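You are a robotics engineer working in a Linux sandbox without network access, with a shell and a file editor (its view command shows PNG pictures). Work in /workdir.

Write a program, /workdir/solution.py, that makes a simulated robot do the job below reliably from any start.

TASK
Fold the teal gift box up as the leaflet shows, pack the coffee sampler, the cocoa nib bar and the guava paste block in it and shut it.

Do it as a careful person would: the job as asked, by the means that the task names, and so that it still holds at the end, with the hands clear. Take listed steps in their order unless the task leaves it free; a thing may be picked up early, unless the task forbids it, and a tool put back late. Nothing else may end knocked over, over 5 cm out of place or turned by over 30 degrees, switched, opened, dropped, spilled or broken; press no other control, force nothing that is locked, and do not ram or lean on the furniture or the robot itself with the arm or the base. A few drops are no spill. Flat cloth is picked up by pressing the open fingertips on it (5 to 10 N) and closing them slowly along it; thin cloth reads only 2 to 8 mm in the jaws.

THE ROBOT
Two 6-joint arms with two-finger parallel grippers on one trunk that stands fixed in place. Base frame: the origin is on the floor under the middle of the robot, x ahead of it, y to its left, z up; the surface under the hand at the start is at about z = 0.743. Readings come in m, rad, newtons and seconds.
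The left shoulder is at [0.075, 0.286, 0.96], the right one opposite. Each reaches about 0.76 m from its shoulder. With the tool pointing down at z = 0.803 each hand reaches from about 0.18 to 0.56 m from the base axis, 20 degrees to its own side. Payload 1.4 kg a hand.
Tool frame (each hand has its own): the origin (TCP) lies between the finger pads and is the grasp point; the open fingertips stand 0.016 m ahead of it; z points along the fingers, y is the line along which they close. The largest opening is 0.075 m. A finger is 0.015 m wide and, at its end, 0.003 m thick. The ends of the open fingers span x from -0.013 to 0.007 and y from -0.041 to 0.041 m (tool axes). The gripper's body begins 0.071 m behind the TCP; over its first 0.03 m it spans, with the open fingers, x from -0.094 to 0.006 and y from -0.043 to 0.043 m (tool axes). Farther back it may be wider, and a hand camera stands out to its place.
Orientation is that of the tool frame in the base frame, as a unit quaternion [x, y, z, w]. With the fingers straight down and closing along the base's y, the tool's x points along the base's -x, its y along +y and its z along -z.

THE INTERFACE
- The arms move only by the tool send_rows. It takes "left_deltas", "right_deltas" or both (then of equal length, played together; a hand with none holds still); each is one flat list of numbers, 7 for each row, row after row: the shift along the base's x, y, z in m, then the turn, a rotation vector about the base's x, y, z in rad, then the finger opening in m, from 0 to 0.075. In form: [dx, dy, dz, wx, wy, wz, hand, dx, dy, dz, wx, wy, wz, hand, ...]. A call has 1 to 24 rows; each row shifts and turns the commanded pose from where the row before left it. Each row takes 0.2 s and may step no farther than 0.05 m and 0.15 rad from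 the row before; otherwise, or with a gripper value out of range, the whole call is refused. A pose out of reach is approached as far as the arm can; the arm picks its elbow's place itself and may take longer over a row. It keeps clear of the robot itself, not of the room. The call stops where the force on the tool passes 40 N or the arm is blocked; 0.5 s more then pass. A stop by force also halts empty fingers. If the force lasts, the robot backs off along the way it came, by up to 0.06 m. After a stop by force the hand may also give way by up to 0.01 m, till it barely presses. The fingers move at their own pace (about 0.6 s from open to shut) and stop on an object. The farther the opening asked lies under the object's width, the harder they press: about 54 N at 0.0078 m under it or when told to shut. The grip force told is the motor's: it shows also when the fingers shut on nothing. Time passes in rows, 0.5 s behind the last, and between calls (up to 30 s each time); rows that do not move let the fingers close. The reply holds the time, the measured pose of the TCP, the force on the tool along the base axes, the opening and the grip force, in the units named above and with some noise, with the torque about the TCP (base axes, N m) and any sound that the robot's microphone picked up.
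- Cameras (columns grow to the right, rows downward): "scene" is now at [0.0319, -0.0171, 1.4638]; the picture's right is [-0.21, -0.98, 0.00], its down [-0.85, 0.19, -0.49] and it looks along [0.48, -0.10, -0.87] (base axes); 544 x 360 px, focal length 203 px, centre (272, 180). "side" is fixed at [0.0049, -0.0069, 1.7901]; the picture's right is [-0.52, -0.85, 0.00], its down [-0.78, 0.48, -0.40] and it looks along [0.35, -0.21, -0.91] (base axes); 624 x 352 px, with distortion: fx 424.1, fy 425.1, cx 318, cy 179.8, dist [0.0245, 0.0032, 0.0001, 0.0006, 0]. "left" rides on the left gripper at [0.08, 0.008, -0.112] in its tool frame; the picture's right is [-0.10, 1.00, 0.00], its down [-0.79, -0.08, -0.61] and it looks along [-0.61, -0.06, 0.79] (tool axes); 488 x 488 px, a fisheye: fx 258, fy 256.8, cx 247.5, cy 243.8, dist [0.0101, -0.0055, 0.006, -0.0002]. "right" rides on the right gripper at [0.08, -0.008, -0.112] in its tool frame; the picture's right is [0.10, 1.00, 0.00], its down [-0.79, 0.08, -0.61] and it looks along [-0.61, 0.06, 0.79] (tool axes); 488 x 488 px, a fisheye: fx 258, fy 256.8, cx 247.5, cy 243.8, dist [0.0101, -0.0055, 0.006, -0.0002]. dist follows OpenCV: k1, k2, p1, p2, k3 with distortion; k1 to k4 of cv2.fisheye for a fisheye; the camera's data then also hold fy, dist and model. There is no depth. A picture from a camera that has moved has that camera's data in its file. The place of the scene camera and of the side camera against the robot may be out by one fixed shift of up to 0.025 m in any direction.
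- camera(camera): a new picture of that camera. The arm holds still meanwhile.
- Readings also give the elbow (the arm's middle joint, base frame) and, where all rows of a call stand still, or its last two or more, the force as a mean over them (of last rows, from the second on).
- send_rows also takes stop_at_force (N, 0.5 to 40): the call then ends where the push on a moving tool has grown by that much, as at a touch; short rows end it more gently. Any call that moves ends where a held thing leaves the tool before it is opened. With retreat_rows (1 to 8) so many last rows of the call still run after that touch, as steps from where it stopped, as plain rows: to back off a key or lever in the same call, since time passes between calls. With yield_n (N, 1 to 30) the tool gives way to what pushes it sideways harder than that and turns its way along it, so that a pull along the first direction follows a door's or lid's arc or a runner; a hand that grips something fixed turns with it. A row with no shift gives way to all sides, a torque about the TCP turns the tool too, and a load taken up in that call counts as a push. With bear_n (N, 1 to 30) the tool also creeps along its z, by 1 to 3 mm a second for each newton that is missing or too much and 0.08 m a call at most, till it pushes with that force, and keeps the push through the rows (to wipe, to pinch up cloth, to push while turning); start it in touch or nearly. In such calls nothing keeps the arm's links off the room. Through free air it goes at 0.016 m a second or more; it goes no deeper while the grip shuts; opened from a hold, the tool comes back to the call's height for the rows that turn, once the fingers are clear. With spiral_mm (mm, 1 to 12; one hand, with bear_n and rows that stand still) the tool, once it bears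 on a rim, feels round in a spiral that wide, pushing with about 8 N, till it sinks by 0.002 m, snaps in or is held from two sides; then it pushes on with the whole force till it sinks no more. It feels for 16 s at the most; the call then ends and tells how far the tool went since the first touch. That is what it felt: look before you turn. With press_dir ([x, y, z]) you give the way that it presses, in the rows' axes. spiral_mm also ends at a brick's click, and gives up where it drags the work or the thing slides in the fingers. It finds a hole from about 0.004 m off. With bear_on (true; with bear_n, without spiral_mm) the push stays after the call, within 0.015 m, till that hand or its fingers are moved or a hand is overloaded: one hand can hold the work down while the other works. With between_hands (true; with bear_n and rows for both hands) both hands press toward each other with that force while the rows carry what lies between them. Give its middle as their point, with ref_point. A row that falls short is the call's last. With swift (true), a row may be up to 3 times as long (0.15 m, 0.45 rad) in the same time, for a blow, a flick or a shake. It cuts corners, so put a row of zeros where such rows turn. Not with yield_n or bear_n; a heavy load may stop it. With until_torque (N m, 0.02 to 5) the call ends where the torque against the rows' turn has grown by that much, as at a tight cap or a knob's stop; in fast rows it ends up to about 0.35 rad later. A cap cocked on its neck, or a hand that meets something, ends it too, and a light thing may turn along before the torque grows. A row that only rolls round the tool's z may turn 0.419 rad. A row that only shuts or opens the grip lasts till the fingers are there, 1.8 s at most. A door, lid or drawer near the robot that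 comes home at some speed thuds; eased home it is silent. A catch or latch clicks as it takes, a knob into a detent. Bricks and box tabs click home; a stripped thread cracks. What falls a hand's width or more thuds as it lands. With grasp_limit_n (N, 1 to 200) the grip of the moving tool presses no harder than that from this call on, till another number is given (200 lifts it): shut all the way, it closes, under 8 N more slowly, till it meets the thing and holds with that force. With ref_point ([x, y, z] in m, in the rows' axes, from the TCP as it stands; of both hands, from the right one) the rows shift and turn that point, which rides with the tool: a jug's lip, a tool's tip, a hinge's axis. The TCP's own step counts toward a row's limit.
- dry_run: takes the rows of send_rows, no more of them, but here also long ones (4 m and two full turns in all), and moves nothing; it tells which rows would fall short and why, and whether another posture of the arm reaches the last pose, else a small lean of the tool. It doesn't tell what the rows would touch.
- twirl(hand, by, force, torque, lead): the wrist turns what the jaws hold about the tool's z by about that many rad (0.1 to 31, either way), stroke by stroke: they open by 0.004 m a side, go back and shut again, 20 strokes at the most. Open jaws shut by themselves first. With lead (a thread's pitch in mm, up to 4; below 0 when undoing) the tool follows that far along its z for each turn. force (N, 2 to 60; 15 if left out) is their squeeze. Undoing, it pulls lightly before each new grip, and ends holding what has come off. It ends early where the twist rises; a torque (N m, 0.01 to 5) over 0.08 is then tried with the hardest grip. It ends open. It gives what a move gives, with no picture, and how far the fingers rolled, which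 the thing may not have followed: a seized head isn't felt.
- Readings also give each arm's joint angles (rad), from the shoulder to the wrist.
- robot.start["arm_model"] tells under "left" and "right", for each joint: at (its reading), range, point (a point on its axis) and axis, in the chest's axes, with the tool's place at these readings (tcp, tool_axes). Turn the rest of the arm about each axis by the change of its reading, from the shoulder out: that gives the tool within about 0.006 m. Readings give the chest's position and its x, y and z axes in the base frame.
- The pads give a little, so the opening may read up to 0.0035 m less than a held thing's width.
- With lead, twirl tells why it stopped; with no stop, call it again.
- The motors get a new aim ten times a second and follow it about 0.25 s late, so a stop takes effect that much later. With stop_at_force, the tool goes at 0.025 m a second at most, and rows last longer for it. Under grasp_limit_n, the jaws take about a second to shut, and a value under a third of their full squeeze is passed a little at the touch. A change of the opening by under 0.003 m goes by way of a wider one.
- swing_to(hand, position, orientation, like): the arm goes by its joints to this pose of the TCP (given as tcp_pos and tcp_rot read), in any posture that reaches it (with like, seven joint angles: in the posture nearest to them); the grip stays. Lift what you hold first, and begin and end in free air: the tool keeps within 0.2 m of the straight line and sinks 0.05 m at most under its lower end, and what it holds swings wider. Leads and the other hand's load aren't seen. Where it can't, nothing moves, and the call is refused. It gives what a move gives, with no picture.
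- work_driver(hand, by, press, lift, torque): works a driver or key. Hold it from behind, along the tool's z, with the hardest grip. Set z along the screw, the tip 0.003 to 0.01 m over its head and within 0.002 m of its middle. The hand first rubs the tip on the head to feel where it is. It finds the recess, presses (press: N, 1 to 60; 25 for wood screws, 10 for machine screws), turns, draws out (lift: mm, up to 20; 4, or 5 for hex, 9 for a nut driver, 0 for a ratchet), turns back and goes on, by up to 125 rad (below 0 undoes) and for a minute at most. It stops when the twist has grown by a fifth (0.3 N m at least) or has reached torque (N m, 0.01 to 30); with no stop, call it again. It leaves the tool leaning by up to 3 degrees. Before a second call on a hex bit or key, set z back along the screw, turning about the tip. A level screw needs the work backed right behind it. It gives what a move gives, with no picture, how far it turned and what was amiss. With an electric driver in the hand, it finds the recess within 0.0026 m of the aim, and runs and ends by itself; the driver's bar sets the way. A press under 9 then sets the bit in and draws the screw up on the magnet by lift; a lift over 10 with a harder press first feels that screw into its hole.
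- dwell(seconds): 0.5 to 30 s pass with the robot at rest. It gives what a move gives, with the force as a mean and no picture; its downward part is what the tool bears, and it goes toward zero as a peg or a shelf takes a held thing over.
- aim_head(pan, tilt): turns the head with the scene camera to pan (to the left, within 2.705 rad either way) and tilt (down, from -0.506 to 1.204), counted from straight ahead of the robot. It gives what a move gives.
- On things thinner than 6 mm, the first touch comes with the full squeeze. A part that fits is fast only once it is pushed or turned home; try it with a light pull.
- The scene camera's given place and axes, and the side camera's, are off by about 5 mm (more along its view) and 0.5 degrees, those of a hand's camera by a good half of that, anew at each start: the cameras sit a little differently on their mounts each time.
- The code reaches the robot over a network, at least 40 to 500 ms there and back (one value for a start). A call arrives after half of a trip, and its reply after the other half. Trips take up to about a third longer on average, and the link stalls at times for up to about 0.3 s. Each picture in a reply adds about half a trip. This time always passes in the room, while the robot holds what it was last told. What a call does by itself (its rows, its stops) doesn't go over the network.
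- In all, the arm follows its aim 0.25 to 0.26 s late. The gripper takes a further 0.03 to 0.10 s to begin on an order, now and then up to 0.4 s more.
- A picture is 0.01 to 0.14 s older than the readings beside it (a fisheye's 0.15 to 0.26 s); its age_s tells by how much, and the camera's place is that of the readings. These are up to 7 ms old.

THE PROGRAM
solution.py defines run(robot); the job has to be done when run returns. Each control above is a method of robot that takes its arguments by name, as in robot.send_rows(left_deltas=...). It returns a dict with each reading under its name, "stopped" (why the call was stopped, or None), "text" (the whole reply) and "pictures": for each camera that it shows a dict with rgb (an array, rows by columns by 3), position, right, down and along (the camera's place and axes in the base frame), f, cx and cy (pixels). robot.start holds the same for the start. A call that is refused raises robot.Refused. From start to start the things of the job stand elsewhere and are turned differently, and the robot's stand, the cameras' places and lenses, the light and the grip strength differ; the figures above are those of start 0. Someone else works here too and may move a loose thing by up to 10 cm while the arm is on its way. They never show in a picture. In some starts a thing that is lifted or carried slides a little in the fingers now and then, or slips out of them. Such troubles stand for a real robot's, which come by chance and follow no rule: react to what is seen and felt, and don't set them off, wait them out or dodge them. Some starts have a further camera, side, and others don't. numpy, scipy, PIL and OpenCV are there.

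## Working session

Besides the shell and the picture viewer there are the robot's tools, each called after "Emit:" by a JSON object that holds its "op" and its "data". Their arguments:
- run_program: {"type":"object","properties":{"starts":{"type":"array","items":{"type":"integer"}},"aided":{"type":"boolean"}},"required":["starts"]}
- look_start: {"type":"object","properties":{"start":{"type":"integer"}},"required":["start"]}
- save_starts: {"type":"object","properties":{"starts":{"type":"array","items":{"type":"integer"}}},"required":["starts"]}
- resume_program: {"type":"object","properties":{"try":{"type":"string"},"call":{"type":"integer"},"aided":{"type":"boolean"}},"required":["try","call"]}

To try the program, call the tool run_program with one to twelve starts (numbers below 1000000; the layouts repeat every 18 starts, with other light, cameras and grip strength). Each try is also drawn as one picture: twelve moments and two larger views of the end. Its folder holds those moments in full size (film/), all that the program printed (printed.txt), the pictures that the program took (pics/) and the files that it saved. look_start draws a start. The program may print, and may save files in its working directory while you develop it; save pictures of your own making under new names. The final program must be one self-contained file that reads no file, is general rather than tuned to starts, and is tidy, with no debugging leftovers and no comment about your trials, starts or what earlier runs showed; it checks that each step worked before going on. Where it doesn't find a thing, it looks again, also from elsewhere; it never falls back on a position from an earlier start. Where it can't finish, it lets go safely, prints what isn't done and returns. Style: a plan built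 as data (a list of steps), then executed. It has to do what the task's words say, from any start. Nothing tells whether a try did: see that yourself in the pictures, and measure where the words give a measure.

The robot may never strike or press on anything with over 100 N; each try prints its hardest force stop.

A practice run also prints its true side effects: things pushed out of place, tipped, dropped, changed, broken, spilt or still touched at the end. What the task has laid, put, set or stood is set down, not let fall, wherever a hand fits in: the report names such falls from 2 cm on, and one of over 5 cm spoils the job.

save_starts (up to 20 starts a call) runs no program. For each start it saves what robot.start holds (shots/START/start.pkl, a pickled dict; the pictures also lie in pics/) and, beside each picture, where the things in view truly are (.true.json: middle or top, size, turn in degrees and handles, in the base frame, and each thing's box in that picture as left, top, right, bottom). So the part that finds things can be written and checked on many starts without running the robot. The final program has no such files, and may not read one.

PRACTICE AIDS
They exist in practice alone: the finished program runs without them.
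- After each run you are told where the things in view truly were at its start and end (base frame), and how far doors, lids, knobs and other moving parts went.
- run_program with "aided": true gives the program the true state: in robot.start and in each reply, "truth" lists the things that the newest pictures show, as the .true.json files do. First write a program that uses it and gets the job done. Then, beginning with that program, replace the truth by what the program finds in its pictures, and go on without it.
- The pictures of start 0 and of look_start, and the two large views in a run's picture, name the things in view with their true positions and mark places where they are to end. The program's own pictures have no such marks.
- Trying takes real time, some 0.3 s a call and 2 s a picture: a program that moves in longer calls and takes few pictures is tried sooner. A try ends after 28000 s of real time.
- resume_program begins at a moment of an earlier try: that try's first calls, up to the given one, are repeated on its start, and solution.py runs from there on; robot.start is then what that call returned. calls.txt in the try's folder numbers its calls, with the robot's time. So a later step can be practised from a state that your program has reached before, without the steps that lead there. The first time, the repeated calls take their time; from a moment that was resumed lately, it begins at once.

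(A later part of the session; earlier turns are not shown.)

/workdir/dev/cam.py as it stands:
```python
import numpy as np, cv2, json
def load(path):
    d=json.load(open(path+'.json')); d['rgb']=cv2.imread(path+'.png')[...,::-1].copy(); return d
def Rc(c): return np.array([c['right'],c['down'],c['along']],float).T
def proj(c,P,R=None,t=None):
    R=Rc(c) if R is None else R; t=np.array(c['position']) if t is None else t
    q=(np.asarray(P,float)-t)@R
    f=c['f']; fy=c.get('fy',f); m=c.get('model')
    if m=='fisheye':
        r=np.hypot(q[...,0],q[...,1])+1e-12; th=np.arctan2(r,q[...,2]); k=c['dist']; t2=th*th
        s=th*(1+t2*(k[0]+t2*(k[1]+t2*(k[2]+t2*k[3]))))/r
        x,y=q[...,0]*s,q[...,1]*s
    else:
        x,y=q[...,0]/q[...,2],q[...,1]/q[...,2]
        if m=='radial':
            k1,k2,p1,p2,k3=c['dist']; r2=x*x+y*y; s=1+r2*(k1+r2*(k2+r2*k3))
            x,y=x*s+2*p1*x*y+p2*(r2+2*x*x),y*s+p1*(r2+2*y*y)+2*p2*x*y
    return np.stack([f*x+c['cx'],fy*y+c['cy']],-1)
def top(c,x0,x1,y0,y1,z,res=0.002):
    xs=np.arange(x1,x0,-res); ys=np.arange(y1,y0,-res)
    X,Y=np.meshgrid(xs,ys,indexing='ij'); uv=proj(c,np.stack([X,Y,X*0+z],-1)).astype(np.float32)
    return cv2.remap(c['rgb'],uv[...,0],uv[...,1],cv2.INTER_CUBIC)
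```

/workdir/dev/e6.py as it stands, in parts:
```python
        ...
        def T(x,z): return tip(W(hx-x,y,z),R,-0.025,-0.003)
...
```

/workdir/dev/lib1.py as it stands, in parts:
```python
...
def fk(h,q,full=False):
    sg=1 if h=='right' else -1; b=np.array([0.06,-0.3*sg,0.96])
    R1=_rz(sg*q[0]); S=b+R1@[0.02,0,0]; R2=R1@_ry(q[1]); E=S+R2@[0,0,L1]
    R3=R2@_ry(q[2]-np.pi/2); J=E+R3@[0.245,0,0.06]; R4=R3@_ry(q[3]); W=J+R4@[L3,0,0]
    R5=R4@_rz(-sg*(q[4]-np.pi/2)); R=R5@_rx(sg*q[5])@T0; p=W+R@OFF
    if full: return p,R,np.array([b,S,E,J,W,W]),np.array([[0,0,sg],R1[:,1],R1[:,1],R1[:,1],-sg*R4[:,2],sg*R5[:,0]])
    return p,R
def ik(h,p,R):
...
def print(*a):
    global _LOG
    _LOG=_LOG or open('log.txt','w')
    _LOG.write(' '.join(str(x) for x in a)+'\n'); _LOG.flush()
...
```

View /workdir/start0/pics/000_scene.png

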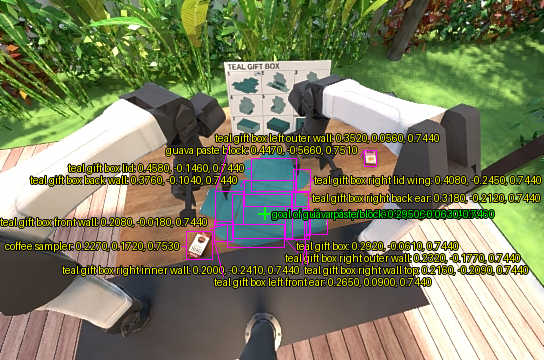

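```bash
cd /workdir; python3 - <<'E'
import json,glob
th={}
for f in glob.glob('shots/9/pics/*.true.json'):
    d=json.load(open(f))
    for t in d['things']: th.setdefault(t['name'],t)
    print({k:v for k,v in d.items() if k!='things'})
for t in th.values(): print({k:v for k,v in t.items() if k!='box'})
E
ls runs/012_start9 runs/003_start0; cat runs/012_start9/printed.txt | head -30; cat geo.py | head -50
```

```text
{'time_s': 0.0}
{'time_s': 0.0}
{'time_s': 0.0}
{'time_s': 0.0}
{'name': 'teal gift box', 'centre': [0.366, -0.004, 0.744], 'size': [0.196, 0.123, 0.003], 'yaw': -89.0, 'tilt': 0, 'foot_top_z': [0.743, 0.746]}
{'name': 'coffee sampler', 'centre': [0.4, 0.327, 0.753], 'size': [0.046, 0.085, 0.02], 'yaw': 143.0, 'tilt': 0, 'foot_top_z': [0.743, 0.763]}
{'name': 'teal gift box inside', 'top': [0.37, -0.004, 0.746], 'size': [0.152, 0.096], 'yaw': -89.0}
{'name': 'cocoa nib bar', 'centre': [0.624, 0.332, 0.751], 'size': [0.04, 0.088, 0.016], 'yaw': 88.0, 'tilt': 0, 'foot_top_z': [0.743, 0.759]}
{'name': 'guava paste block', 'centre': [0.538, -0.268, 0.751], 'size': [0.042, 0.07, 0.017], 'yaw': -2.0, 'tilt': 0, 'foot_top_z': [0.743, 0.76]}
{'name': 'teal gift box right front ear', 'centre': [0.276, -0.128, 0.744], 'handles': [[0.28, -0.15, 0.744]], 'moves': 'turns', 'axis': [-1.0, -0.02, 0.0], 'pivot': [0.273, -0.101, 0.744], 'now': -0.0, 'shut_open': [90.0, 0.0]}
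{'name': 'teal gift box front wall', 'centre': [0.273, -0.006, 0.744], 'moves': 'turns', 'axis': [-0.02, 1.0, 0.0], 'pivot': [0.305, -0.005, 0.744], 'now': 0.0, 'shut_open': [90.0, 0.0]}
{'name': 'teal gift box left front ear', 'centre': [0.272, 0.117, 0.744], 'handles': [[0.275, 0.139, 0.744]], 'moves': 'turns', 'axis': [1.0, 0.02, 0.0], 'pivot': [0.27, 0.089, 0.744], 'now': -0.0, 'shut_open': [90.0, 0.0]}
{'name': 'teal gift box left wall top', 'centre': [0.364, 0.163, 0.744], 'moves': 'turns', 'axis': [1.0, 0.02, 0.0], 'pivot': [0.364, 0.159, 0.744], 'now': 0.0, 'shut_open': [90.0, 0.0]}
{'name': 'teal gift box left outer wall', 'centre': [0.364, 0.127, 0.744], 'moves': 'turns', 'axis': [1.0, 0.02, 0.0], 'pivot': [0.365, 0.094, 0.744], 'now': 0.0, 'shut_open': [90.0, 0.0]}
{'name': 'teal gift box left inner wall', 'centre': [0.363, 0.198, 0.744], 'handles': [[0.363, 0.222, 0.744]], 'moves': 'turns', 'axis': [1.0, 0.02, 0.0], 'pivot': [0.364, 0.166, 0.744], 'now': 0.0, 'shut_open': [90.0, 0.0]}
{'name': 'teal gift box right outer wall', 'centre': [0.369, -0.135, 0.744], 'moves': 'turns', 'axis': [-1.0, -0.02, 0.0], 'pivot': [0.368, -0.102, 0.744], 'now': 0.0, 'shut_open': [90.0, 0.0]}
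{'name': 'teal gift box right wall top', 'centre': [0.369, -0.171, 0.744], 'moves': 'turns', 'axis': [-1.0, -0.02, 0.0], 'pivot': [0.369, -0.167, 0.744], 'now': 0.0, 'shut_open': [90.0, 0.0]}
{'name': 'teal gift box right inner wall', 'centre': [0.37, -0.206, 0.744], 'handles': [[0.37, -0.23, 0.744]], 'moves': 'turns', 'axis': [-1.0, -0.02, 0.0], 'pivot': [0.369, -0.174, 0.744], 'now': 0.0, 'shut_open': [90.0, 0.0]}
{'name': 'teal gift box left back ear', 'centre': [0.457, 0.12, 0.744], 'handles': [[0.453, 0.142, 0.744]], 'moves': 'turns', 'axis': [1.0, 0.02, 0.0], 'pivot': [0.46, 0.092, 0.744], 'now': 0.0, 'shut_open': [90.0, 0.0]}
{'name': 'teal gift box right back ear', 'centre': [0.461, -0.125, 0.744], 'handles': [[0.458, -0.147, 0.744]], 'moves': 'turns', 'axis': [-1.0, -0.02, 0.0], 'pivot': [0.463, -0.097, 0.744], 'now': 0.0, 'shut_open': [90.0, 0.0]}
runs/003_start0:
calls.txt
film
film.png
pics
printed.txt
solution.py

runs/012_start9:
calls.txt
film
film.png
log.txt
pics
printed.txt
rec.pkl
shot001_a_right.pkl
shot002_a_right.pkl
shot003_a_right.pkl
shot004_c_right.pkl
shot005_d_right.pkl
shot006_e_right.pkl
solution.py
import json,glob,pickle,numpy as np,collections
acc=collections.defaultdict(lambda:collections.defaultdict(list))
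for s in range(18):
    th={}
    for f in glob.glob(f'shots/{s}/pics/*.true.json'):
        for t in json.load(open(f))['things']: th.setdefault(t['name'],t)
    b=th['teal gift box']; a=np.radians(b['yaw']); c=np.array(b['centre']); c[2]=0.743
    R=np.array([[np.cos(a),-np.sin(a),0],[np.sin(a),np.cos(a),0],[0,0,1]])
    for n,t in th.items():
        if 'pivot' in t:
            acc[n]['c'].append(R.T@(np.array(t['centre'])-c)); acc[n]['p'].append(R.T@(np.array(t['pivot'])-c)); acc[n]['a'].append(R.T@np.array(t['axis']))
            for h in t.get('handles',[]): acc[n]['h'].append(R.T@(np.array(h)-c)); 
            acc[n]['so']=[np.array(t['shut_open'])/1000]
            acc[n]['now'].append(np.array([t['now']])/1000)
        elif 'inside' in n: acc[n]['c'].append(R.T@(np.array(t['top'])-c))
np.set_printoptions(precision=1,suppress=True)
for n in sorted(acc): print(n,len(acc[n]['c']),{k:np.mean(v,0)*(1000 if k!='a' else 1) for k,v in acc[n].items()})
```

```bash
cd /workdir/dev; python3 v.py 012 4 0.8; ls ../runs/002_start0 ../runs/002_start0/pics
```

```text
../runs/002_start0:
calls.txt
film
film.png
pics
printed.txt
solution.py

../runs/002_start0/pics:
000_left.json
000_left.png
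000_right.json
000_right.png
000_scene.json
000_scene.png
000_side.json
000_side.png
003_scene.json
003_scene.png
004_side.json
004_side.png
006_scene.json
006_scene.png
008_right.json
008_right.png
010_right.json
010_right.png
013_right.json
013_right.png
015_right.json
015_right.png
```

View /workdir/pics/a.png

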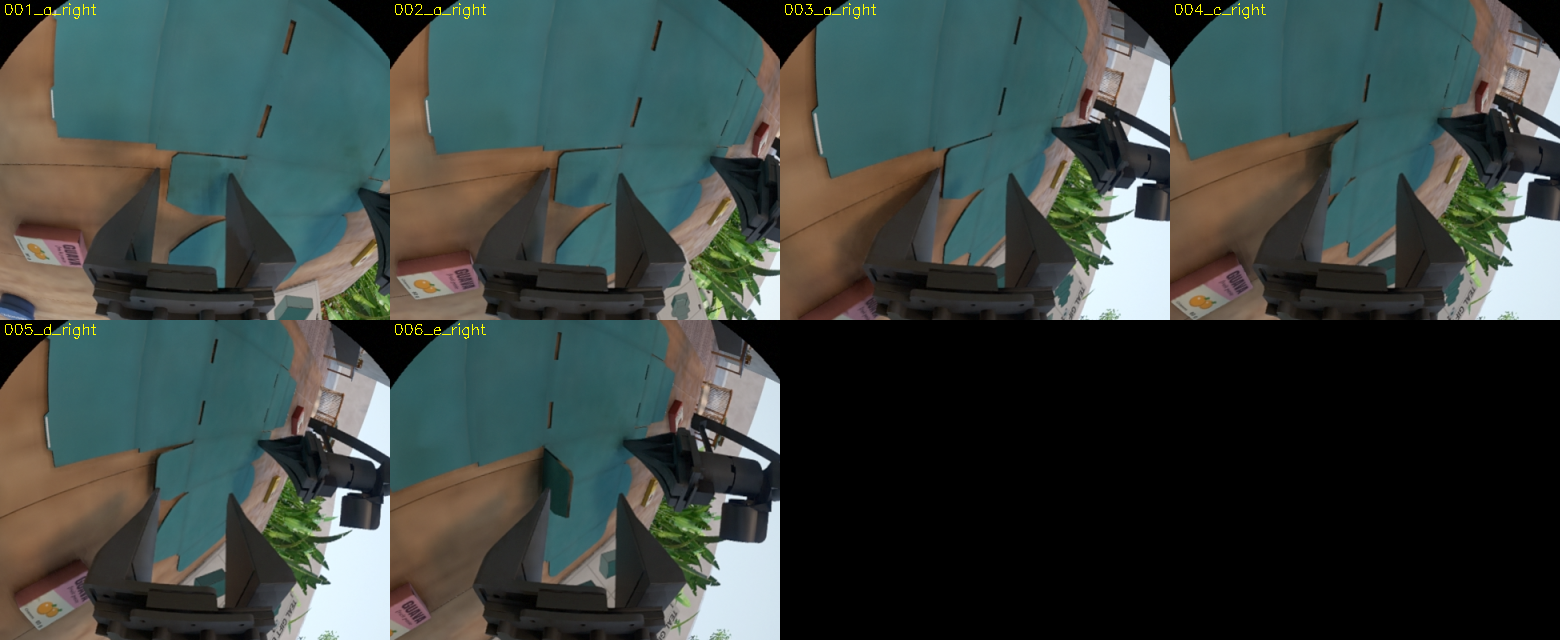

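View /workdir/runs/012_start9/film.png

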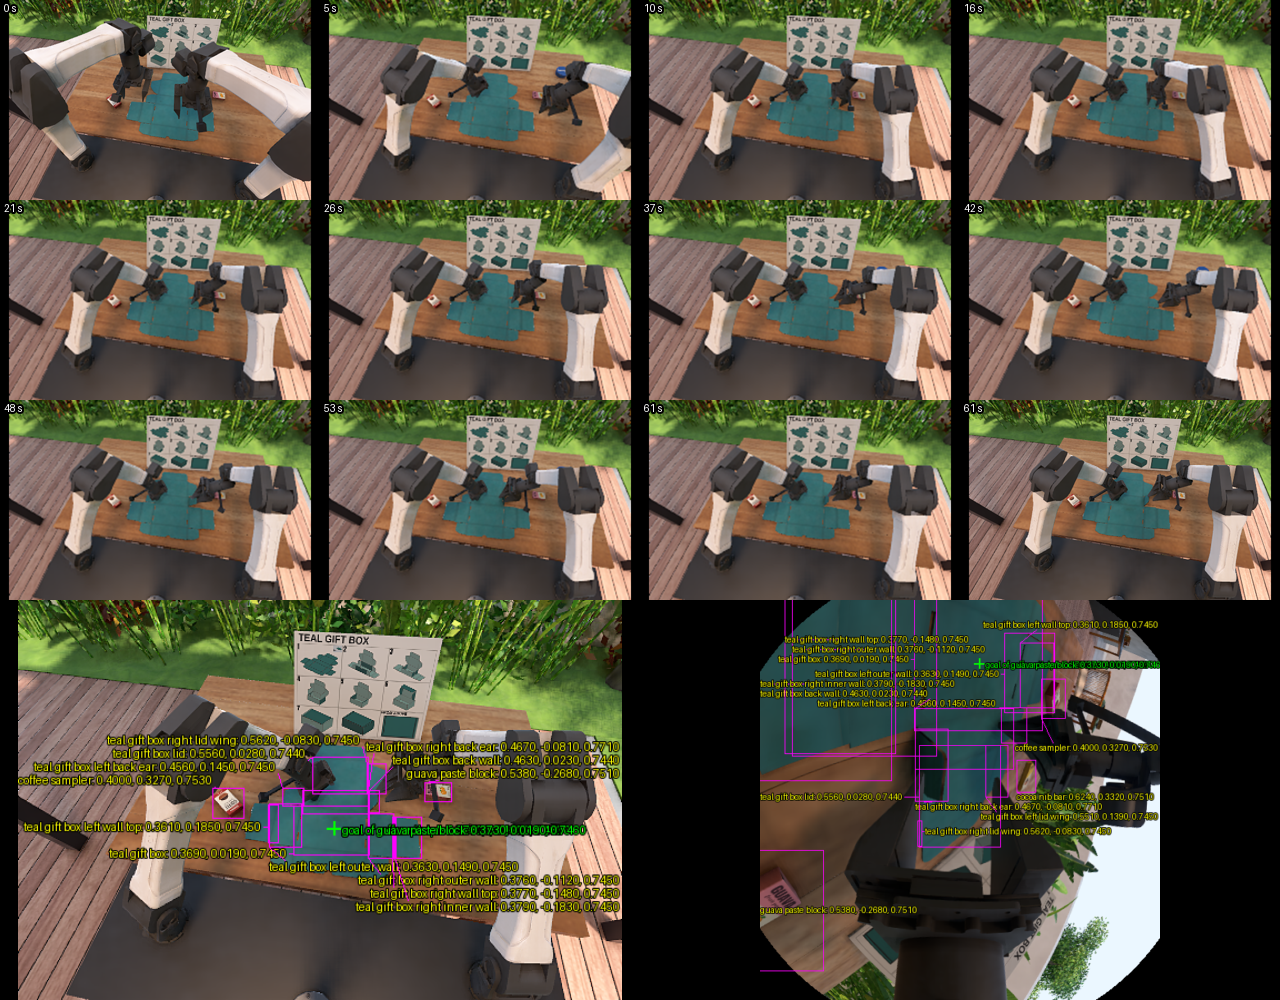

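```bash
cd /workdir; ls runs/012_start9/film runs/003_start0/pics; python3 - <<'E'
import cv2,glob
f=sorted(glob.glob('runs/012_start9/film/*'))
im=cv2.imread(f[1]); print(im.shape)
E
cat runs/003_start0/calls.txt | cut -c1-200 | head -30; python3 geo.py
```

```text
runs/003_start0/pics:
000_left.json
000_left.png
000_right.json
000_right.png
000_scene.json
000_scene.png
000_side.json
000_side.png
005_right.json
005_right.png
007_right.json
007_right.png
009_right.json
009_right.png
011_right.json
011_right.png
017_right.json
017_right.png
018_left.json
018_left.png
020_right.json
020_right.png
021_left.json
021_left.png
024_right.json
024_right.png
025_left.json
025_left.png
027_right.json
027_right.png
028_left.json
028_left.png
031_right.json
031_right.png
032_left.json
032_left.png
034_right.json
034_right.png
035_left.json
035_left.png

runs/012_start9/film:
00_0s.png
01_5s.png
02_10s.png
03_16s.png
04_21s.png
05_26s.png
06_37s.png
07_42s.png
08_48s.png
09_53s.png
10_61s.png
11_61s.png
(400, 640, 3)
1 1.8 s send_rows
2 3.6 s send_rows
3 5.5 s send_rows
4 5.6 s camera
5 6.9 s send_rows
6 7.0 s camera
7 8.7 s send_rows
8 8.8 s camera
9 10.1 s send_rows
10 10.2 s camera
11 12.2 s send_rows
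12 14.6 s send_rows
13 18.0 s send_rows
14 18.1 s camera
15 18.5 s camera
16 22.4 s send_rows
17 22.5 s camera
18 22.7 s camera
19 26.3 s send_rows
20 26.4 s camera
21 26.6 s camera
22 30.5 s send_rows
23 30.6 s camera
24 30.8 s camera
25 34.3 s send_rows
26 34.5 s camera
27 34.6 s camera
28 38.7 s send_rows
29 38.9 s camera
30 39.0 s camera
teal gift box back wall 14 {'c': array([-0.2, 94.4,  1. ]), 'p': array([-0.2, 61.6,  1. ]), 'a': array([1., 0., 0.]), 'so': array([90.,  0.]), 'now': array([0.])}
teal gift box front wall 14 {'c': array([  0.2, -93.5,   1. ]), 'p': array([  0.1, -61.3,   1. ]), 'a': array([-1., -0.,  0.]), 'so': array([90.,  0.]), 'now': array([0.])}
teal gift box inside 18 {'c': array([0.1, 4. , 3. ])}
teal gift box left back ear 12 {'c': array([-122.5,   92.8,    1. ]), 'p': array([-95.1,  94.9,   1. ]), 'a': array([-0.,  1.,  0.]), 'h': array([-144.6,   88.8,    1. ]), 'so': array([90.,  0.]), 'now': array([0.])}
teal gift box left front ear 13 {'c': array([-122.2,  -92.8,    1. ]), 'p': array([-94.8, -94.9,   1. ]), 'a': array([-0.,  1.,  0.]), 'h': array([-144.2,  -88.9,    1. ]), 'so': array([90.,  0.]), 'now': array([0.])}
teal gift box left inner wall 12 {'c': array([-202.1,   -0.5,    1. ]), 'p': array([-170. ,   -0.5,    1. ]), 'a': array([-0.,  1.,  0.]), 'h': array([-226.4,   -0.5,    1. ]), 'so': array([90.,  0.]), 'now': array([0.])}
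teal gift box left lid wing 5 {'c': array([-111.3,  187.2,    1. ]), 'p': array([-87.4, 185. ,   1. ]), 'a': array([-0.,  1.,  0.]), 'h': array([-135. ,  200.1,    1. ]), 'so': array([90.,  0.]), 'now': array([0.])}
teal gift box left outer wall 17 {'c': array([-131.1,   -0. ,    1.1]), 'p': array([-98.2,   0.1,   1. ]), 'a': array([-0.,  1.,  0.]), 'so': array([90.,  0.]), 'now': array([0.])}
teal gift box left wall top 15 {'c': array([-166.9,   -0.5,    1.1]), 'p': array([-163.4,   -0.4,    1.1]), 'a': array([-0.,  1.,  0.]), 'so': array([90.,  0.]), 'now': array([0.])}
teal gift box lid 6 {'c': array([ -0.2, 186.7,   1. ]), 'p': array([  0.1, 126.6,   1. ]), 'a': array([1., 0., 0.]), 'so': array([90.,  0.]), 'now': array([0.])}
teal gift box right back ear 16 {'c': array([122.3,  92.9,   1. ]), 'p': array([94.8, 95.1,  1. ]), 'a': array([ 0., -1.,  0.]), 'h': array([144.3,  89.2,   1. ]), 'so': array([90.,  0.]), 'now': array([0.])}
teal gift box right front ear 15 {'c': array([122.6, -92.4,   1. ]), 'p': array([ 95.2, -94.5,   1. ]), 'a': array([ 0., -1.,  0.]), 'h': array([144.6, -88.3,   1. ]), 'so': array([90.,  0.]), 'now': array([0.])}
teal gift box right inner wall 15 {'c': array([202.1,   0.2,   1. ]), 'p': array([170.1,   0.1,   1. ]), 'a': array([ 0., -1.,  0.]), 'h': array([226.3,   0.2,   1. ]), 'so': array([90.,  0.]), 'now': array([0.])}
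teal gift box right lid wing 7 {'c': array([111.1, 187.1,   1. ]), 'p': array([ 87.1, 185. ,   1. ]), 'a': array([ 0., -1.,  0.]), 'h': array([135. , 199.9,   1. ]), 'so': array([90.,  0.]), 'now': array([0.])}
teal gift box right outer wall 17 {'c': array([131. ,   0.3,   1. ]), 'p': array([98.1,  0.3,  1. ]), 'a': array([ 0., -1.,  0.]), 'so': array([90.,  0.]), 'now': array([0.])}
teal gift box right wall top 18 {'c': array([166.8,   0.3,   1. ]), 'p': array([163.1,   0.4,   1. ]), 'a': array([ 0., -1.,  0.]), 'so': array([90.,  0.]), 'now': array([0.])}
teal gift box tuck flap 2 {'c': array([  0.2, 275.5,   1. ]), 'p': array([  0. , 246.1,   1. ]), 'a': array([ 1., -0.,  0.]), 'h': array([  0.4, 296.8,   1. ]), 'so': array([90.,  0.]), 'now': array([0.])}
```

```bash
cd /workdir; python3 - <<'E'
import cv2,glob,numpy as np
ims=[cv2.imread(f) for f in sorted(glob.glob('runs/003_start0/pics/0*_right.png'))[1:5]]
cv2.imwrite('pics/a.png',np.hstack(ims))
ims=[cv2.imread(f) for f in sorted(glob.glob('runs/002_start0/pics/0*_right.png'))[1:5]]
cv2.imwrite('pics/b.png',np.hstack(ims))
E
```

```text
(no output)
```

View /workdir/pics/a.png

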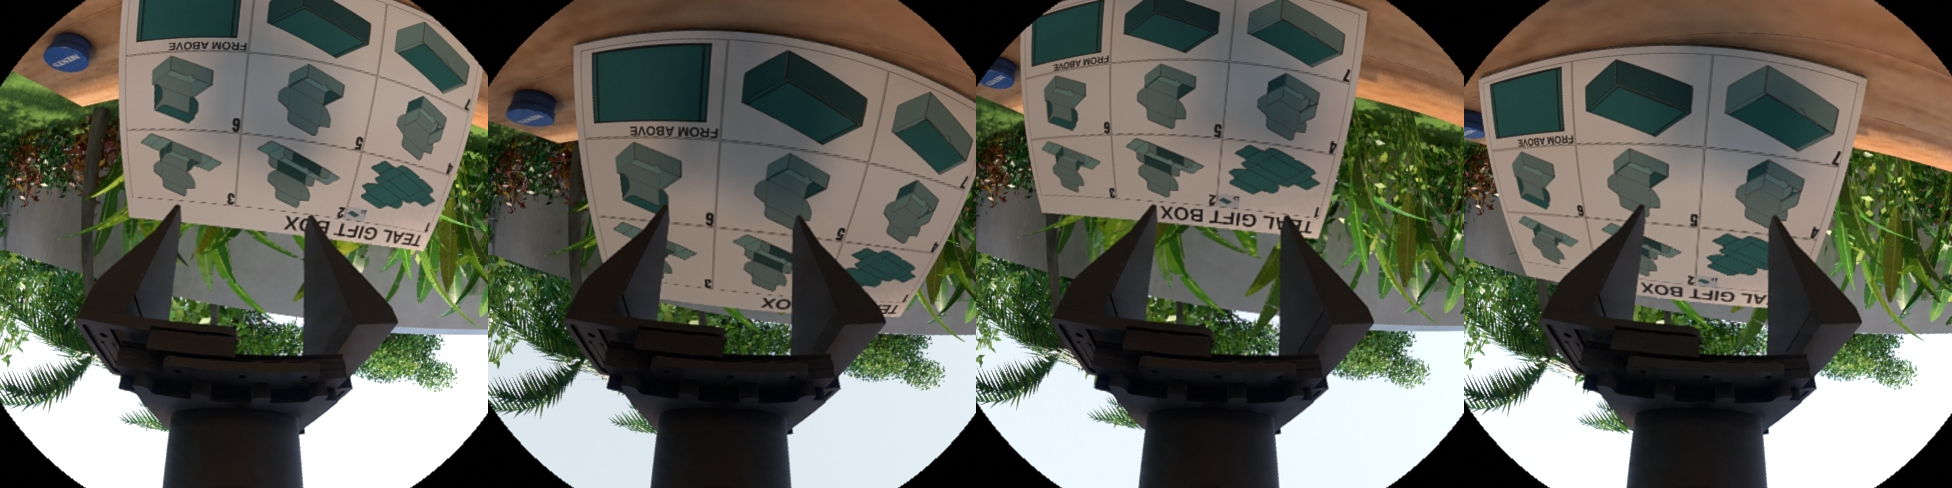

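```bash
cd /workdir; cut -c1-200 runs/012_start9/log.txt | sed -n 1,200p | tail -62; cat runs/012_start9/printed.txt | head; python3 -c "import mujoco; print(mujoco.__version__)"; pip list 2>/dev/null | head -60
```

```text
       ([0.368, -0.005, 0.745], -89.0, 0) {'right back ear': 1.1}
TRIAL 30 0.03
t=17 r [ 0.452 -0.146  0.801] err [-1.9 -0.4 -3.4] [-0.5  0.7 -0.3] F [6.7, 0.6, -2.4] 
t=19 r [ 0.452 -0.146  0.769] err [-1.1 -0.   3.7] [ 0.1 -0.  -0.1] F [-3.6, -1.2, 4.8] 
t=21 r [ 0.452 -0.11   0.769] err [ -0.3 -24.5   2.9] [-3.5  0.7 -1.5] F [-10.0, -8.2, 6.1] 
t=22 r [ 0.452 -0.11   0.779] err [ -0.  -24.5  -6.3] [-3.8  0.6 -1.4] F [-3.9, -7.0, -1.1] 
       ([0.368, -0.005, 0.745], -89.0, 0) {'right back ear': 0.7}
t=23 r [ 0.452 -0.11   0.785] err [  0.2 -24.6 -11.3] [-3.8  0.6 -1.4] F [-2.7, -7.1, -0.3] 
       ([0.368, -0.005, 0.745], -89.0, 0) {'right back ear': 1.3}
t=24 r [ 0.452 -0.11   0.79 ] err [  0.3 -24.6 -14. ] [-4.1  0.7 -1.3] F [-1.9, -5.5, -1.0] 
       ([0.368, -0.005, 0.745], -89.0, 0) {'right back ear': 3.4}
t=25 r [ 0.452 -0.109  0.795] err [  0.3 -25.2 -17.2] [-4.1  0.9 -1.2] F [1.6, -5.1, -2.6] 
       ([0.368, -0.005, 0.745], -89.0, 0) {'right back ear': 4.9}
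t=26 r [ 0.452 -0.108  0.801] err [  0.2 -25.4 -17.6] [-4.4  0.8 -1. ] F [0.8, -6.0, -2.4] 
       ([0.368, -0.005, 0.745], -89.0, 0) {'right back ear': 11.3}
t=27 r [ 0.452 -0.106  0.808] err [ -4.8  -5.1 -12. ] [-1.5  1.1  0.5] F [6.1, 0.7, -4.5] 
       ([0.368, -0.005, 0.745], -89.0, 0) {}
TRIAL 52 0.025
t=28 r [ 0.453 -0.157  0.804] err [ 0.6 -1.6 -1.9] [-0.3  0.4  0.1] F [-6.9, 2.3, 1.2] 
t=30 r [ 0.453 -0.157  0.772] err [-1.  -1.   5.9] [ 0.1  0.4 -0. ] F [-7.8, 0.0, 5.3] 
t=32 r [ 0.452 -0.126  0.772] err [  5.  -22.8   6.5] [-1.3  1.8 -2.9] F [3.9, -11.5, 5.5] 
t=33 r [ 0.452 -0.126  0.782] err [  4.8 -22.2  -3. ] [-2.1  1.4 -2.9] F [4.6, -9.9, 1.9] 
       ([0.368, -0.005, 0.745], -89.0, 0) {}
t=34 r [ 0.452 -0.126  0.788] err [  4.8 -22.2  -8.4] [-2.4  1.3 -2.8] F [5.9, -8.4, -0.3] 
       ([0.368, -0.005, 0.745], -89.0, 0) {}
t=35 r [ 0.452 -0.125  0.793] err [  4.9 -21.8 -13.3] [-3.3  1.1 -2.5] F [6.2, -8.7, -2.5] 
       ([0.368, -0.005, 0.745], -89.0, 0) {}
t=36 r [ 0.452 -0.125  0.798] err [  5.2 -21.9 -14.5] [-3.5  0.5 -2.4] F [6.1, -6.8, -2.9] 
       ([0.369, -0.005, 0.745], -89.0, 0) {'right back ear': 3.9}
t=37 r [ 0.452 -0.123  0.805] err [  5.2 -22.3 -14.9] [-3.8  0.2 -2.2] F [5.0, -7.5, -2.5] 
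       ([0.369, -0.005, 0.745], -89.0, 0) {'right back ear': 10.6}
t=38 r [ 0.452 -0.121  0.812] err [  5.  -22.9 -15.1] [-3.8 -0.  -2. ] F [4.1, -8.1, -0.7] 
       ([0.369, -0.005, 0.745], -89.0, 0) {'right back ear': 17.8}
t=39 r [ 0.452 -0.117  0.819] err [  5.2 -22.5 -13.9] [-3.7 -0.2 -2. ] F [7.3, -8.5, -1.5] 
       ([0.369, -0.005, 0.745], -89.0, 0) {'right back ear': 26.7}
t=41 r [ 0.453 -0.171  0.814] err [-0.2 -1.7 -1.8] [-0.7  0.1  0.1] F [-9.6, 3.0, 2.3] 
       ([0.369, -0.005, 0.745], -89.0, 0) {'right back ear': 8.5}
t=42 r [ 0.453 -0.171  0.778] err [-1.5 -1.8  0.3] [-0.6  0.4  0.1] F [2.5, -1.1, 1.7] 
       ([0.369, -0.005, 0.745], -89.0, 0) {'right back ear': 8.5}
t=44 r [ 0.452 -0.131  0.778] err [  2.7 -24.3   1. ] [-0.9  0.3 -0.8] F [-2.0, 0.4, 0.9] ['stops so far: 1, the hardest at 40 N', 'stopped in row 4 (right hand): the force on the tool passed its limi
       ([0.369, -0.005, 0.745], -89.0, 0) {'right back ear': 8.5}
t=45 r [ 0.452 -0.121  0.799] err [  1.7 -10.4  -3.6] [-1.1  0.2 -1.2] F [4.1, -4.1, -2.1] ['stops so far: 1, the hardest at 40 N']
       ([0.37, -0.005, 0.745], -89.0, 0) {'right back ear': 29.2}
t=46 r [ 0.452 -0.096  0.814] err [ 1.6 -6.6 -7.1] [-1.8 -0.4 -0.7] F [7.5, -2.5, -3.6] ['stops so far: 1, the hardest at 40 N']
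       ([0.371, -0.005, 0.745], -88.0, 0) {'right back ear': 69.1}
t=48 r [ 0.452 -0.126  0.814] err [ 2.  -2.9 -2. ] [-0.8 -0.1 -0.4] F [-7.1, 1.3, 1.3] ['stops so far: 1, the hardest at 40 N']
       ([0.371, -0.004, 0.746], -88.0, 1) {'left back ear': 1.4, 'right back ear': 44.1, 'left outer wall': 0.9, 'left lid wing': 1.4}
t=49 r [ 0.451 -0.076  0.814] err [-1.2 -6.3 -6.9] [-0.8  0.4 -0.8] F [5.7, -2.5, -1.6] ['stops so far: 1, the hardest at 40 N']
       ([0.369, 0.014, 0.745], -88.0, 0) {'right back ear': 72.8, 'left back ear': 1.1, 'left lid wing': 1.2}
t=51 r [ 0.452 -0.116  0.814] err [ 1.1 -0.1 -3.4] [-0.2 -0.1 -0.4] F [-5.8, -0.2, 0.9] ['stops so far: 1, the hardest at 40 N']
       ([0.369, 0.014, 0.745], -88.0, 0) {'right back ear': 40.5, 'left back ear': 1.1, 'left lid wing': 1.2}
t=52 r [ 0.451 -0.066  0.814] err [-1.6 -6.9 -5. ] [-0.8  0.5 -0.4] F [-4.8, -2.8, 1.1] ['stops so far: 1, the hardest at 40 N']
       ([0.369, 0.017, 0.745], -87.0, 0) {'right back ear': 83.2, 'left back ear': 1.0, 'left lid wing': 1.2}
t=53 r [ 0.451 -0.056  0.799] err [ 1.3 -5.4  3.8] [-0.3 -0.1 -0.8] F [-1.9, -1.1, 3.4] ['stops so far: 1, the hardest at 40 N']
       ([0.37, 0.018, 0.745], -87.0, 0) {'right back ear': 106.6, 'left back ear': 1.0, 'left lid wing': 1.2}
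t=54 r [ 0.451 -0.051  0.786] err [ 1.7 -2.5  6.6] [ 0.1  0.2 -0.6] F [2.3, -1.0, 2.4] ['stops so far: 1, the hardest at 40 N']
       ([0.37, 0.018, 0.745], -87.0, 0) {'right back ear': 141.3, 'left back ear': 1.0, 'left lid wing': 1.2}
t=56 r [ 0.451 -0.066  0.824] err [ 1.7 -2.1 -2.9] [-0.   0.  -0.5] F [4.2, 1.7, -4.1] ['stops so far: 1, the hardest at 40 N']
       ([0.369, 0.019, 0.745], -87.0, 0) {'right back ear': 94.3, 'left back ear': 1.0, 'left lid wing': 1.2}
t=57 r [ 0.452 -0.106  0.834] err [ 0.2 -2.3 -3.2] [-0.2  0.3 -0.5] F [-5.2, 2.0, -0.6] ['stops so far: 1, the hardest at 40 N']
       ([0.369, 0.019, 0.745], -87.0, 0) {'left back ear': 1.0, 'right back ear': 71.1, 'left lid wing': 1.2}
       ([0.369, 0.019, 0.745], -87.0, 0) {'left back ear': 1.0, 'right back ear': 71.1, 'left lid wing': 1.2}
3.10.0
```

```bash
cd /workdir; python3 - <<'E'
import cv2,glob,numpy as np
fs=sorted(glob.glob('runs/003_start0/pics/0[1-3]*_*.png'))[1:]
print(fs)
ims=[cv2.imread(f) for f in fs]
ims=[(255*(i/255.)**0.6).astype(np.uint8) for i in ims]
ims=[cv2.resize(i,None,fx=.75,fy=.75,interpolation=cv2.INTER_AREA) for i in ims]
for f,i in zip(fs,ims): cv2.putText(i,f.split('/')[-1],(3,14),0,0.5,(0,255,255),1)
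cv2.imwrite('pics/a.png',np.vstack([np.hstack(ims[i:i+4]) for i in range(0,12,4)]))
E
```

```text
['runs/003_start0/pics/017_right.png', 'runs/003_start0/pics/018_left.png', 'runs/003_start0/pics/020_right.png', 'runs/003_start0/pics/021_left.png', 'runs/003_start0/pics/024_right.png', 'runs/003_start0/pics/025_left.png', 'runs/003_start0/pics/027_right.png', 'runs/003_start0/pics/028_left.png', 'runs/003_start0/pics/031_right.png', 'runs/003_start0/pics/032_left.png', 'runs/003_start0/pics/034_right.png', 'runs/003_start0/pics/035_left.png']
```

View /workdir/pics/a.png

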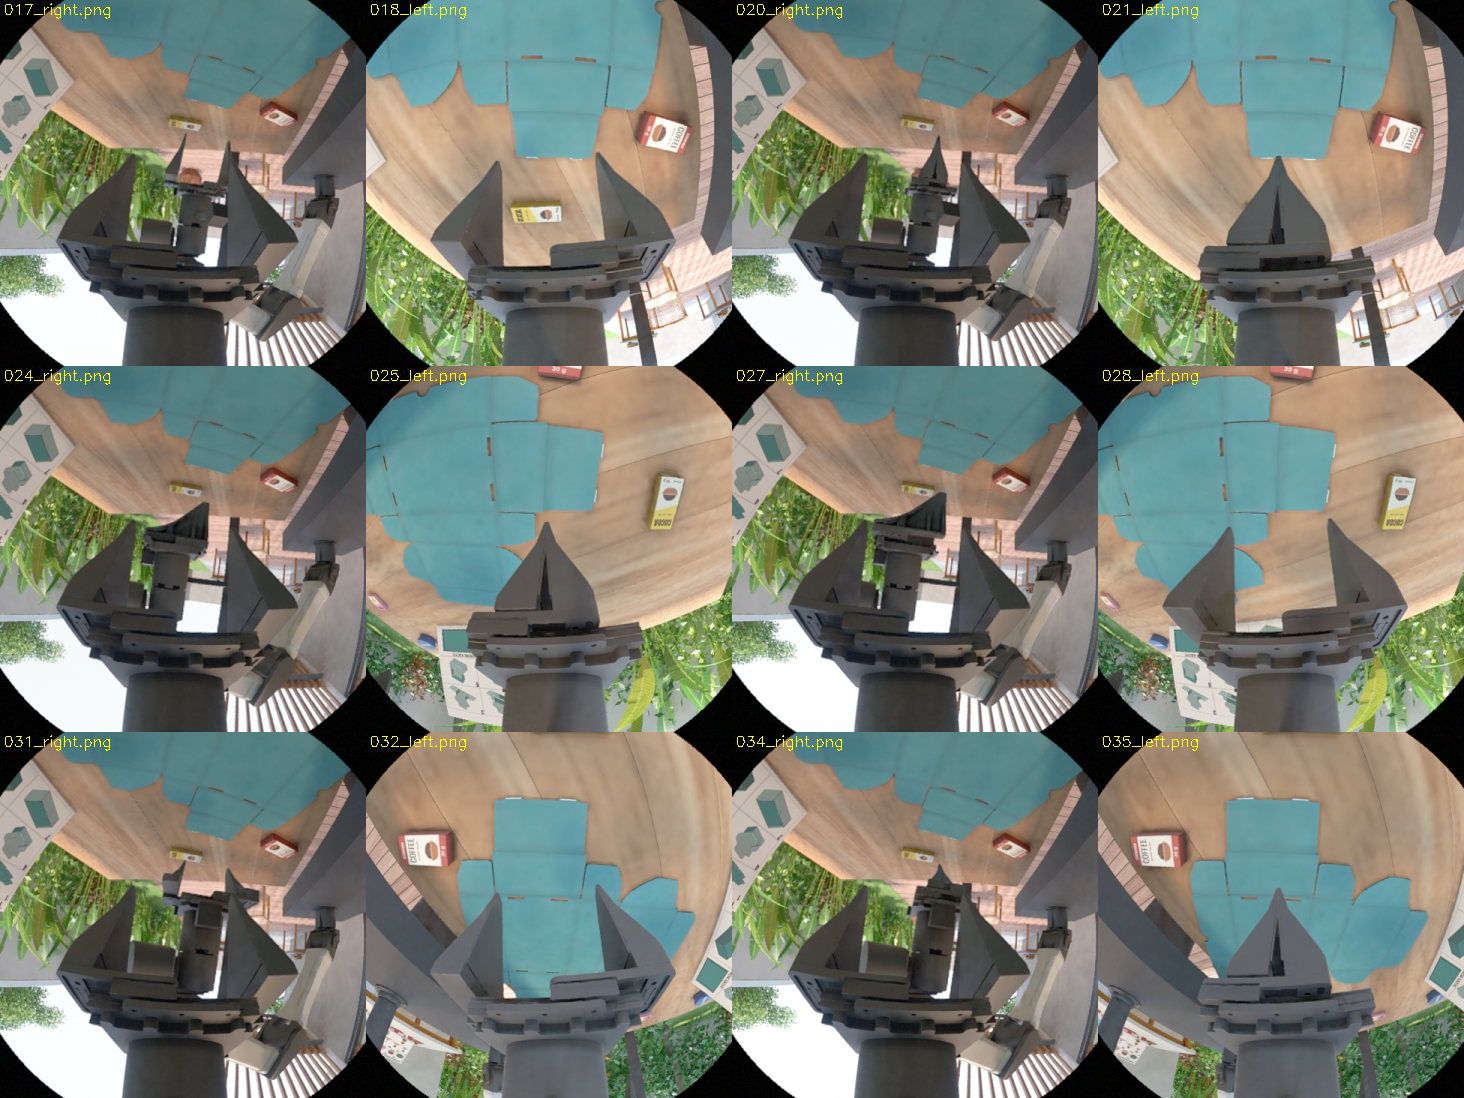

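```bash
cd /workdir/dev; cat > fing.py <<'E'
from cam import *
from scipy.spatial.transform import Rotation as Rot
d='../runs/003_start0/pics/'
def toolpose(c,side):
    s=1 if side=='left' else -1
    al=np.array([-0.61,-0.06*s,0.79]); ri=np.array([-0.10*s,1,0]); al/=np.linalg.norm(al); ri-=al*(ri@al); ri/=np.linalg.norm(ri); dn=np.cross(al,ri)
    Rt=Rc(c)@np.array([ri,dn,al]); p=np.array(c['position'])-Rt@[0.08,0.008*s,-0.112]; return p,Rt
def plane(c,p,R,f,u,v,res=0.0004):
    U,V=np.meshgrid(np.arange(u[0],u[1],res),np.arange(v[0],v[1],res)); P=f(U,V)@R.T+p
    uv=proj(c,P).astype(np.float32); im=cv2.remap(c['rgb'],uv[...,0],uv[...,1],cv2.INTER_CUBIC); im=(255*(im/255.)**0.5).astype(np.uint8)
    for a in np.arange(np.ceil(u[0]*100),u[1]*100):
        x=int((a/100-u[0])/res); im[:,x]=im[:,x]*0.6+np.array([100,100,0])*(1 if a else 0); cv2.putText(im,str(int(a)),(x,10),0,0.35,(255,255,0))
    for a in np.arange(np.ceil(v[0]*100),v[1]*100):
        y=int((a/100-v[0])/res); im[y]=im[y]*0.6+np.array([100,100,0])*(1 if a else 0); cv2.putText(im,str(int(a)),(0,y),0,0.35,(255,255,0))
    return im
out=[]
for n in('018','021'):
    c=load(d+n+'_left'); p,R=toolpose(c,'left')
    out.append(plane(c,p,R,lambda U,V:np.stack([U*0+0.005,U,V],-1),(-0.08,0.08),(-0.14,0.03)))
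for a,b in(('024','025'),('017','018')):
    c=load(d+a+'_right'); p,R=toolpose(load(d+b+'_left'),'left')
    if a=='024': out.append(plane(c,p,R,lambda U,V:np.stack([U,U*0,V],-1),(-0.11,0.11),(-0.14,0.03)))
    else: out.append(plane(c,p,R,lambda U,V:np.stack([U*0-0.02,U,V],-1),(-0.08,0.08),(-0.14,0.03)))
cv2.imwrite('../pics/a.png',np.hstack([o[:425] for o in out])[...,::-1])
E
python3 fing.py
```

```text
(no output)
```

View /workdir/pics/a.png

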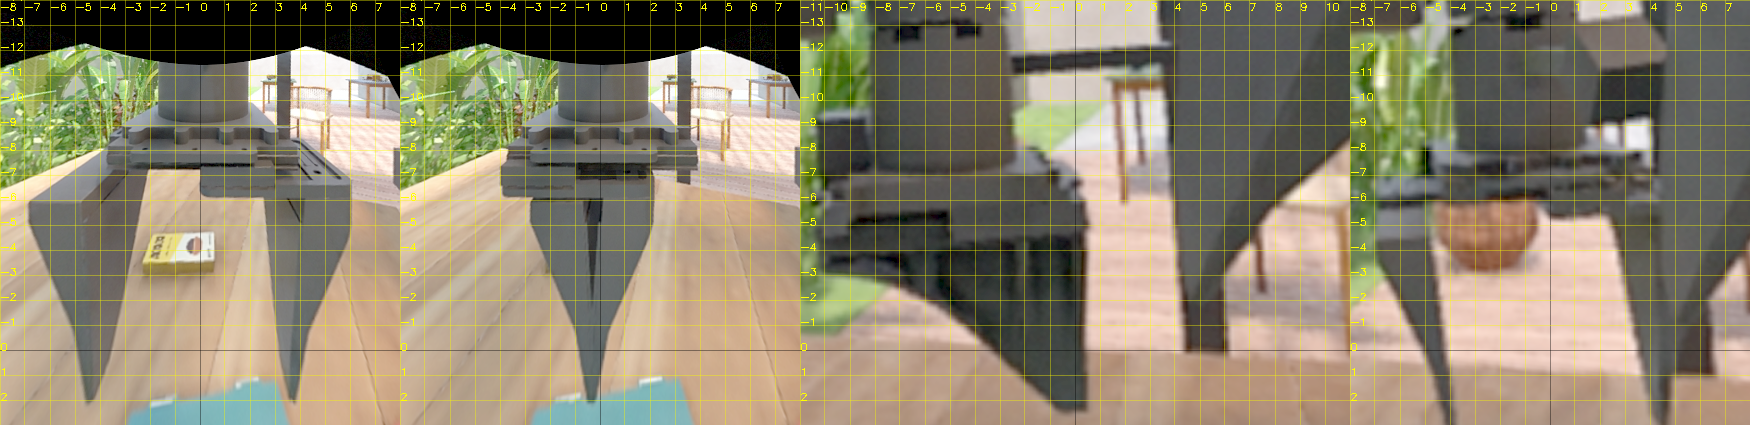

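```bash
cd /workdir/dev; cat > fitk.py <<'E'
import glob,pickle,numpy as np,builtins
exec(open('lib1.py').read()); print=builtins.print
for f in sorted(glob.glob('../runs/*/rec.pkl')):
    rec=pickle.load(open(f,'rb')); A=[];T=[]
    for h,cmd,des,r in rec:
        if r.get('stopped'): continue
        q=np.delete(r[h+'_joint angles'],2); qc=ik(h,*cmd[h])[0]
        qm=ik(h,np.array(r[h+'_tcp_pos']),Rot.from_quat(r[h+'_tcp_rot']).as_matrix())[0]
        p,R,O,Ax=fk(h,qm,True); J=np.vstack([np.cross(Ax,p-O).T,Ax.T])
        A.append(qc-qm); T.append(-J.T@np.r_[r[h+'_force'],r[h+'_torque']])
    A=np.array(A);T=np.array(T)
    k=(A*T).sum(0)/(A*A).sum(0)
    print(f,len(A),k.round(1),(T-A*k).std(0).round(2),T.std(0).round(2))
E
python3 fitk.py
```

```text
Traceback (most recent call last):
  File "/workdir/dev/fitk.py", line 5, in <module>
    for h,cmd,des,r in rec:
        ^^^^^^^^^^^
ValueError: not enough values to unpack (expected 4, got 2)
```

```bash
cd /workdir/dev; sed -i 's/    for h,cmd,des,r in rec:/    if len(rec[0])!=4: continue\n    for h,cmd,des,r in rec:/' fitk.py; python3 fitk.py
```

```text
../runs/008_start4/rec.pkl 1 [  71.3  -42.6  264.9 -211.3  112.1   -5.7] [0. 0. 0. 0. 0. 0.] [0. 0. 0. 0. 0. 0.]
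../runs/009_start4/rec.pkl 25 [ 5.9  6.7 11.   2.3  3.9  3.5] [0.35 0.95 0.88 0.69 0.24 0.14] [0.36 0.98 1.04 0.69 0.24 0.17]
../runs/010_start9/rec.pkl 46 [47.8 45.9 90.5 11.6 11.6 13.3] [0.46 0.9  1.01 0.91 0.23 0.07] [0.58 1.27 1.3  0.92 0.27 0.14]
../runs/011_start9/rec.pkl 19 [ 80.5  60.7 119.5  12.3  15.4  17.1] [0.36 0.73 1.06 0.87 0.25 0.09] [0.63 1.47 1.39 0.88 0.28 0.16]
../runs/012_start9/rec.pkl 40 [ 85.   35.7 109.4  11.1  16.4  12.4] [0.93 0.84 1.22 1.07 0.37 0.11] [1.97 1.07 1.54 1.08 0.59 0.18]
```

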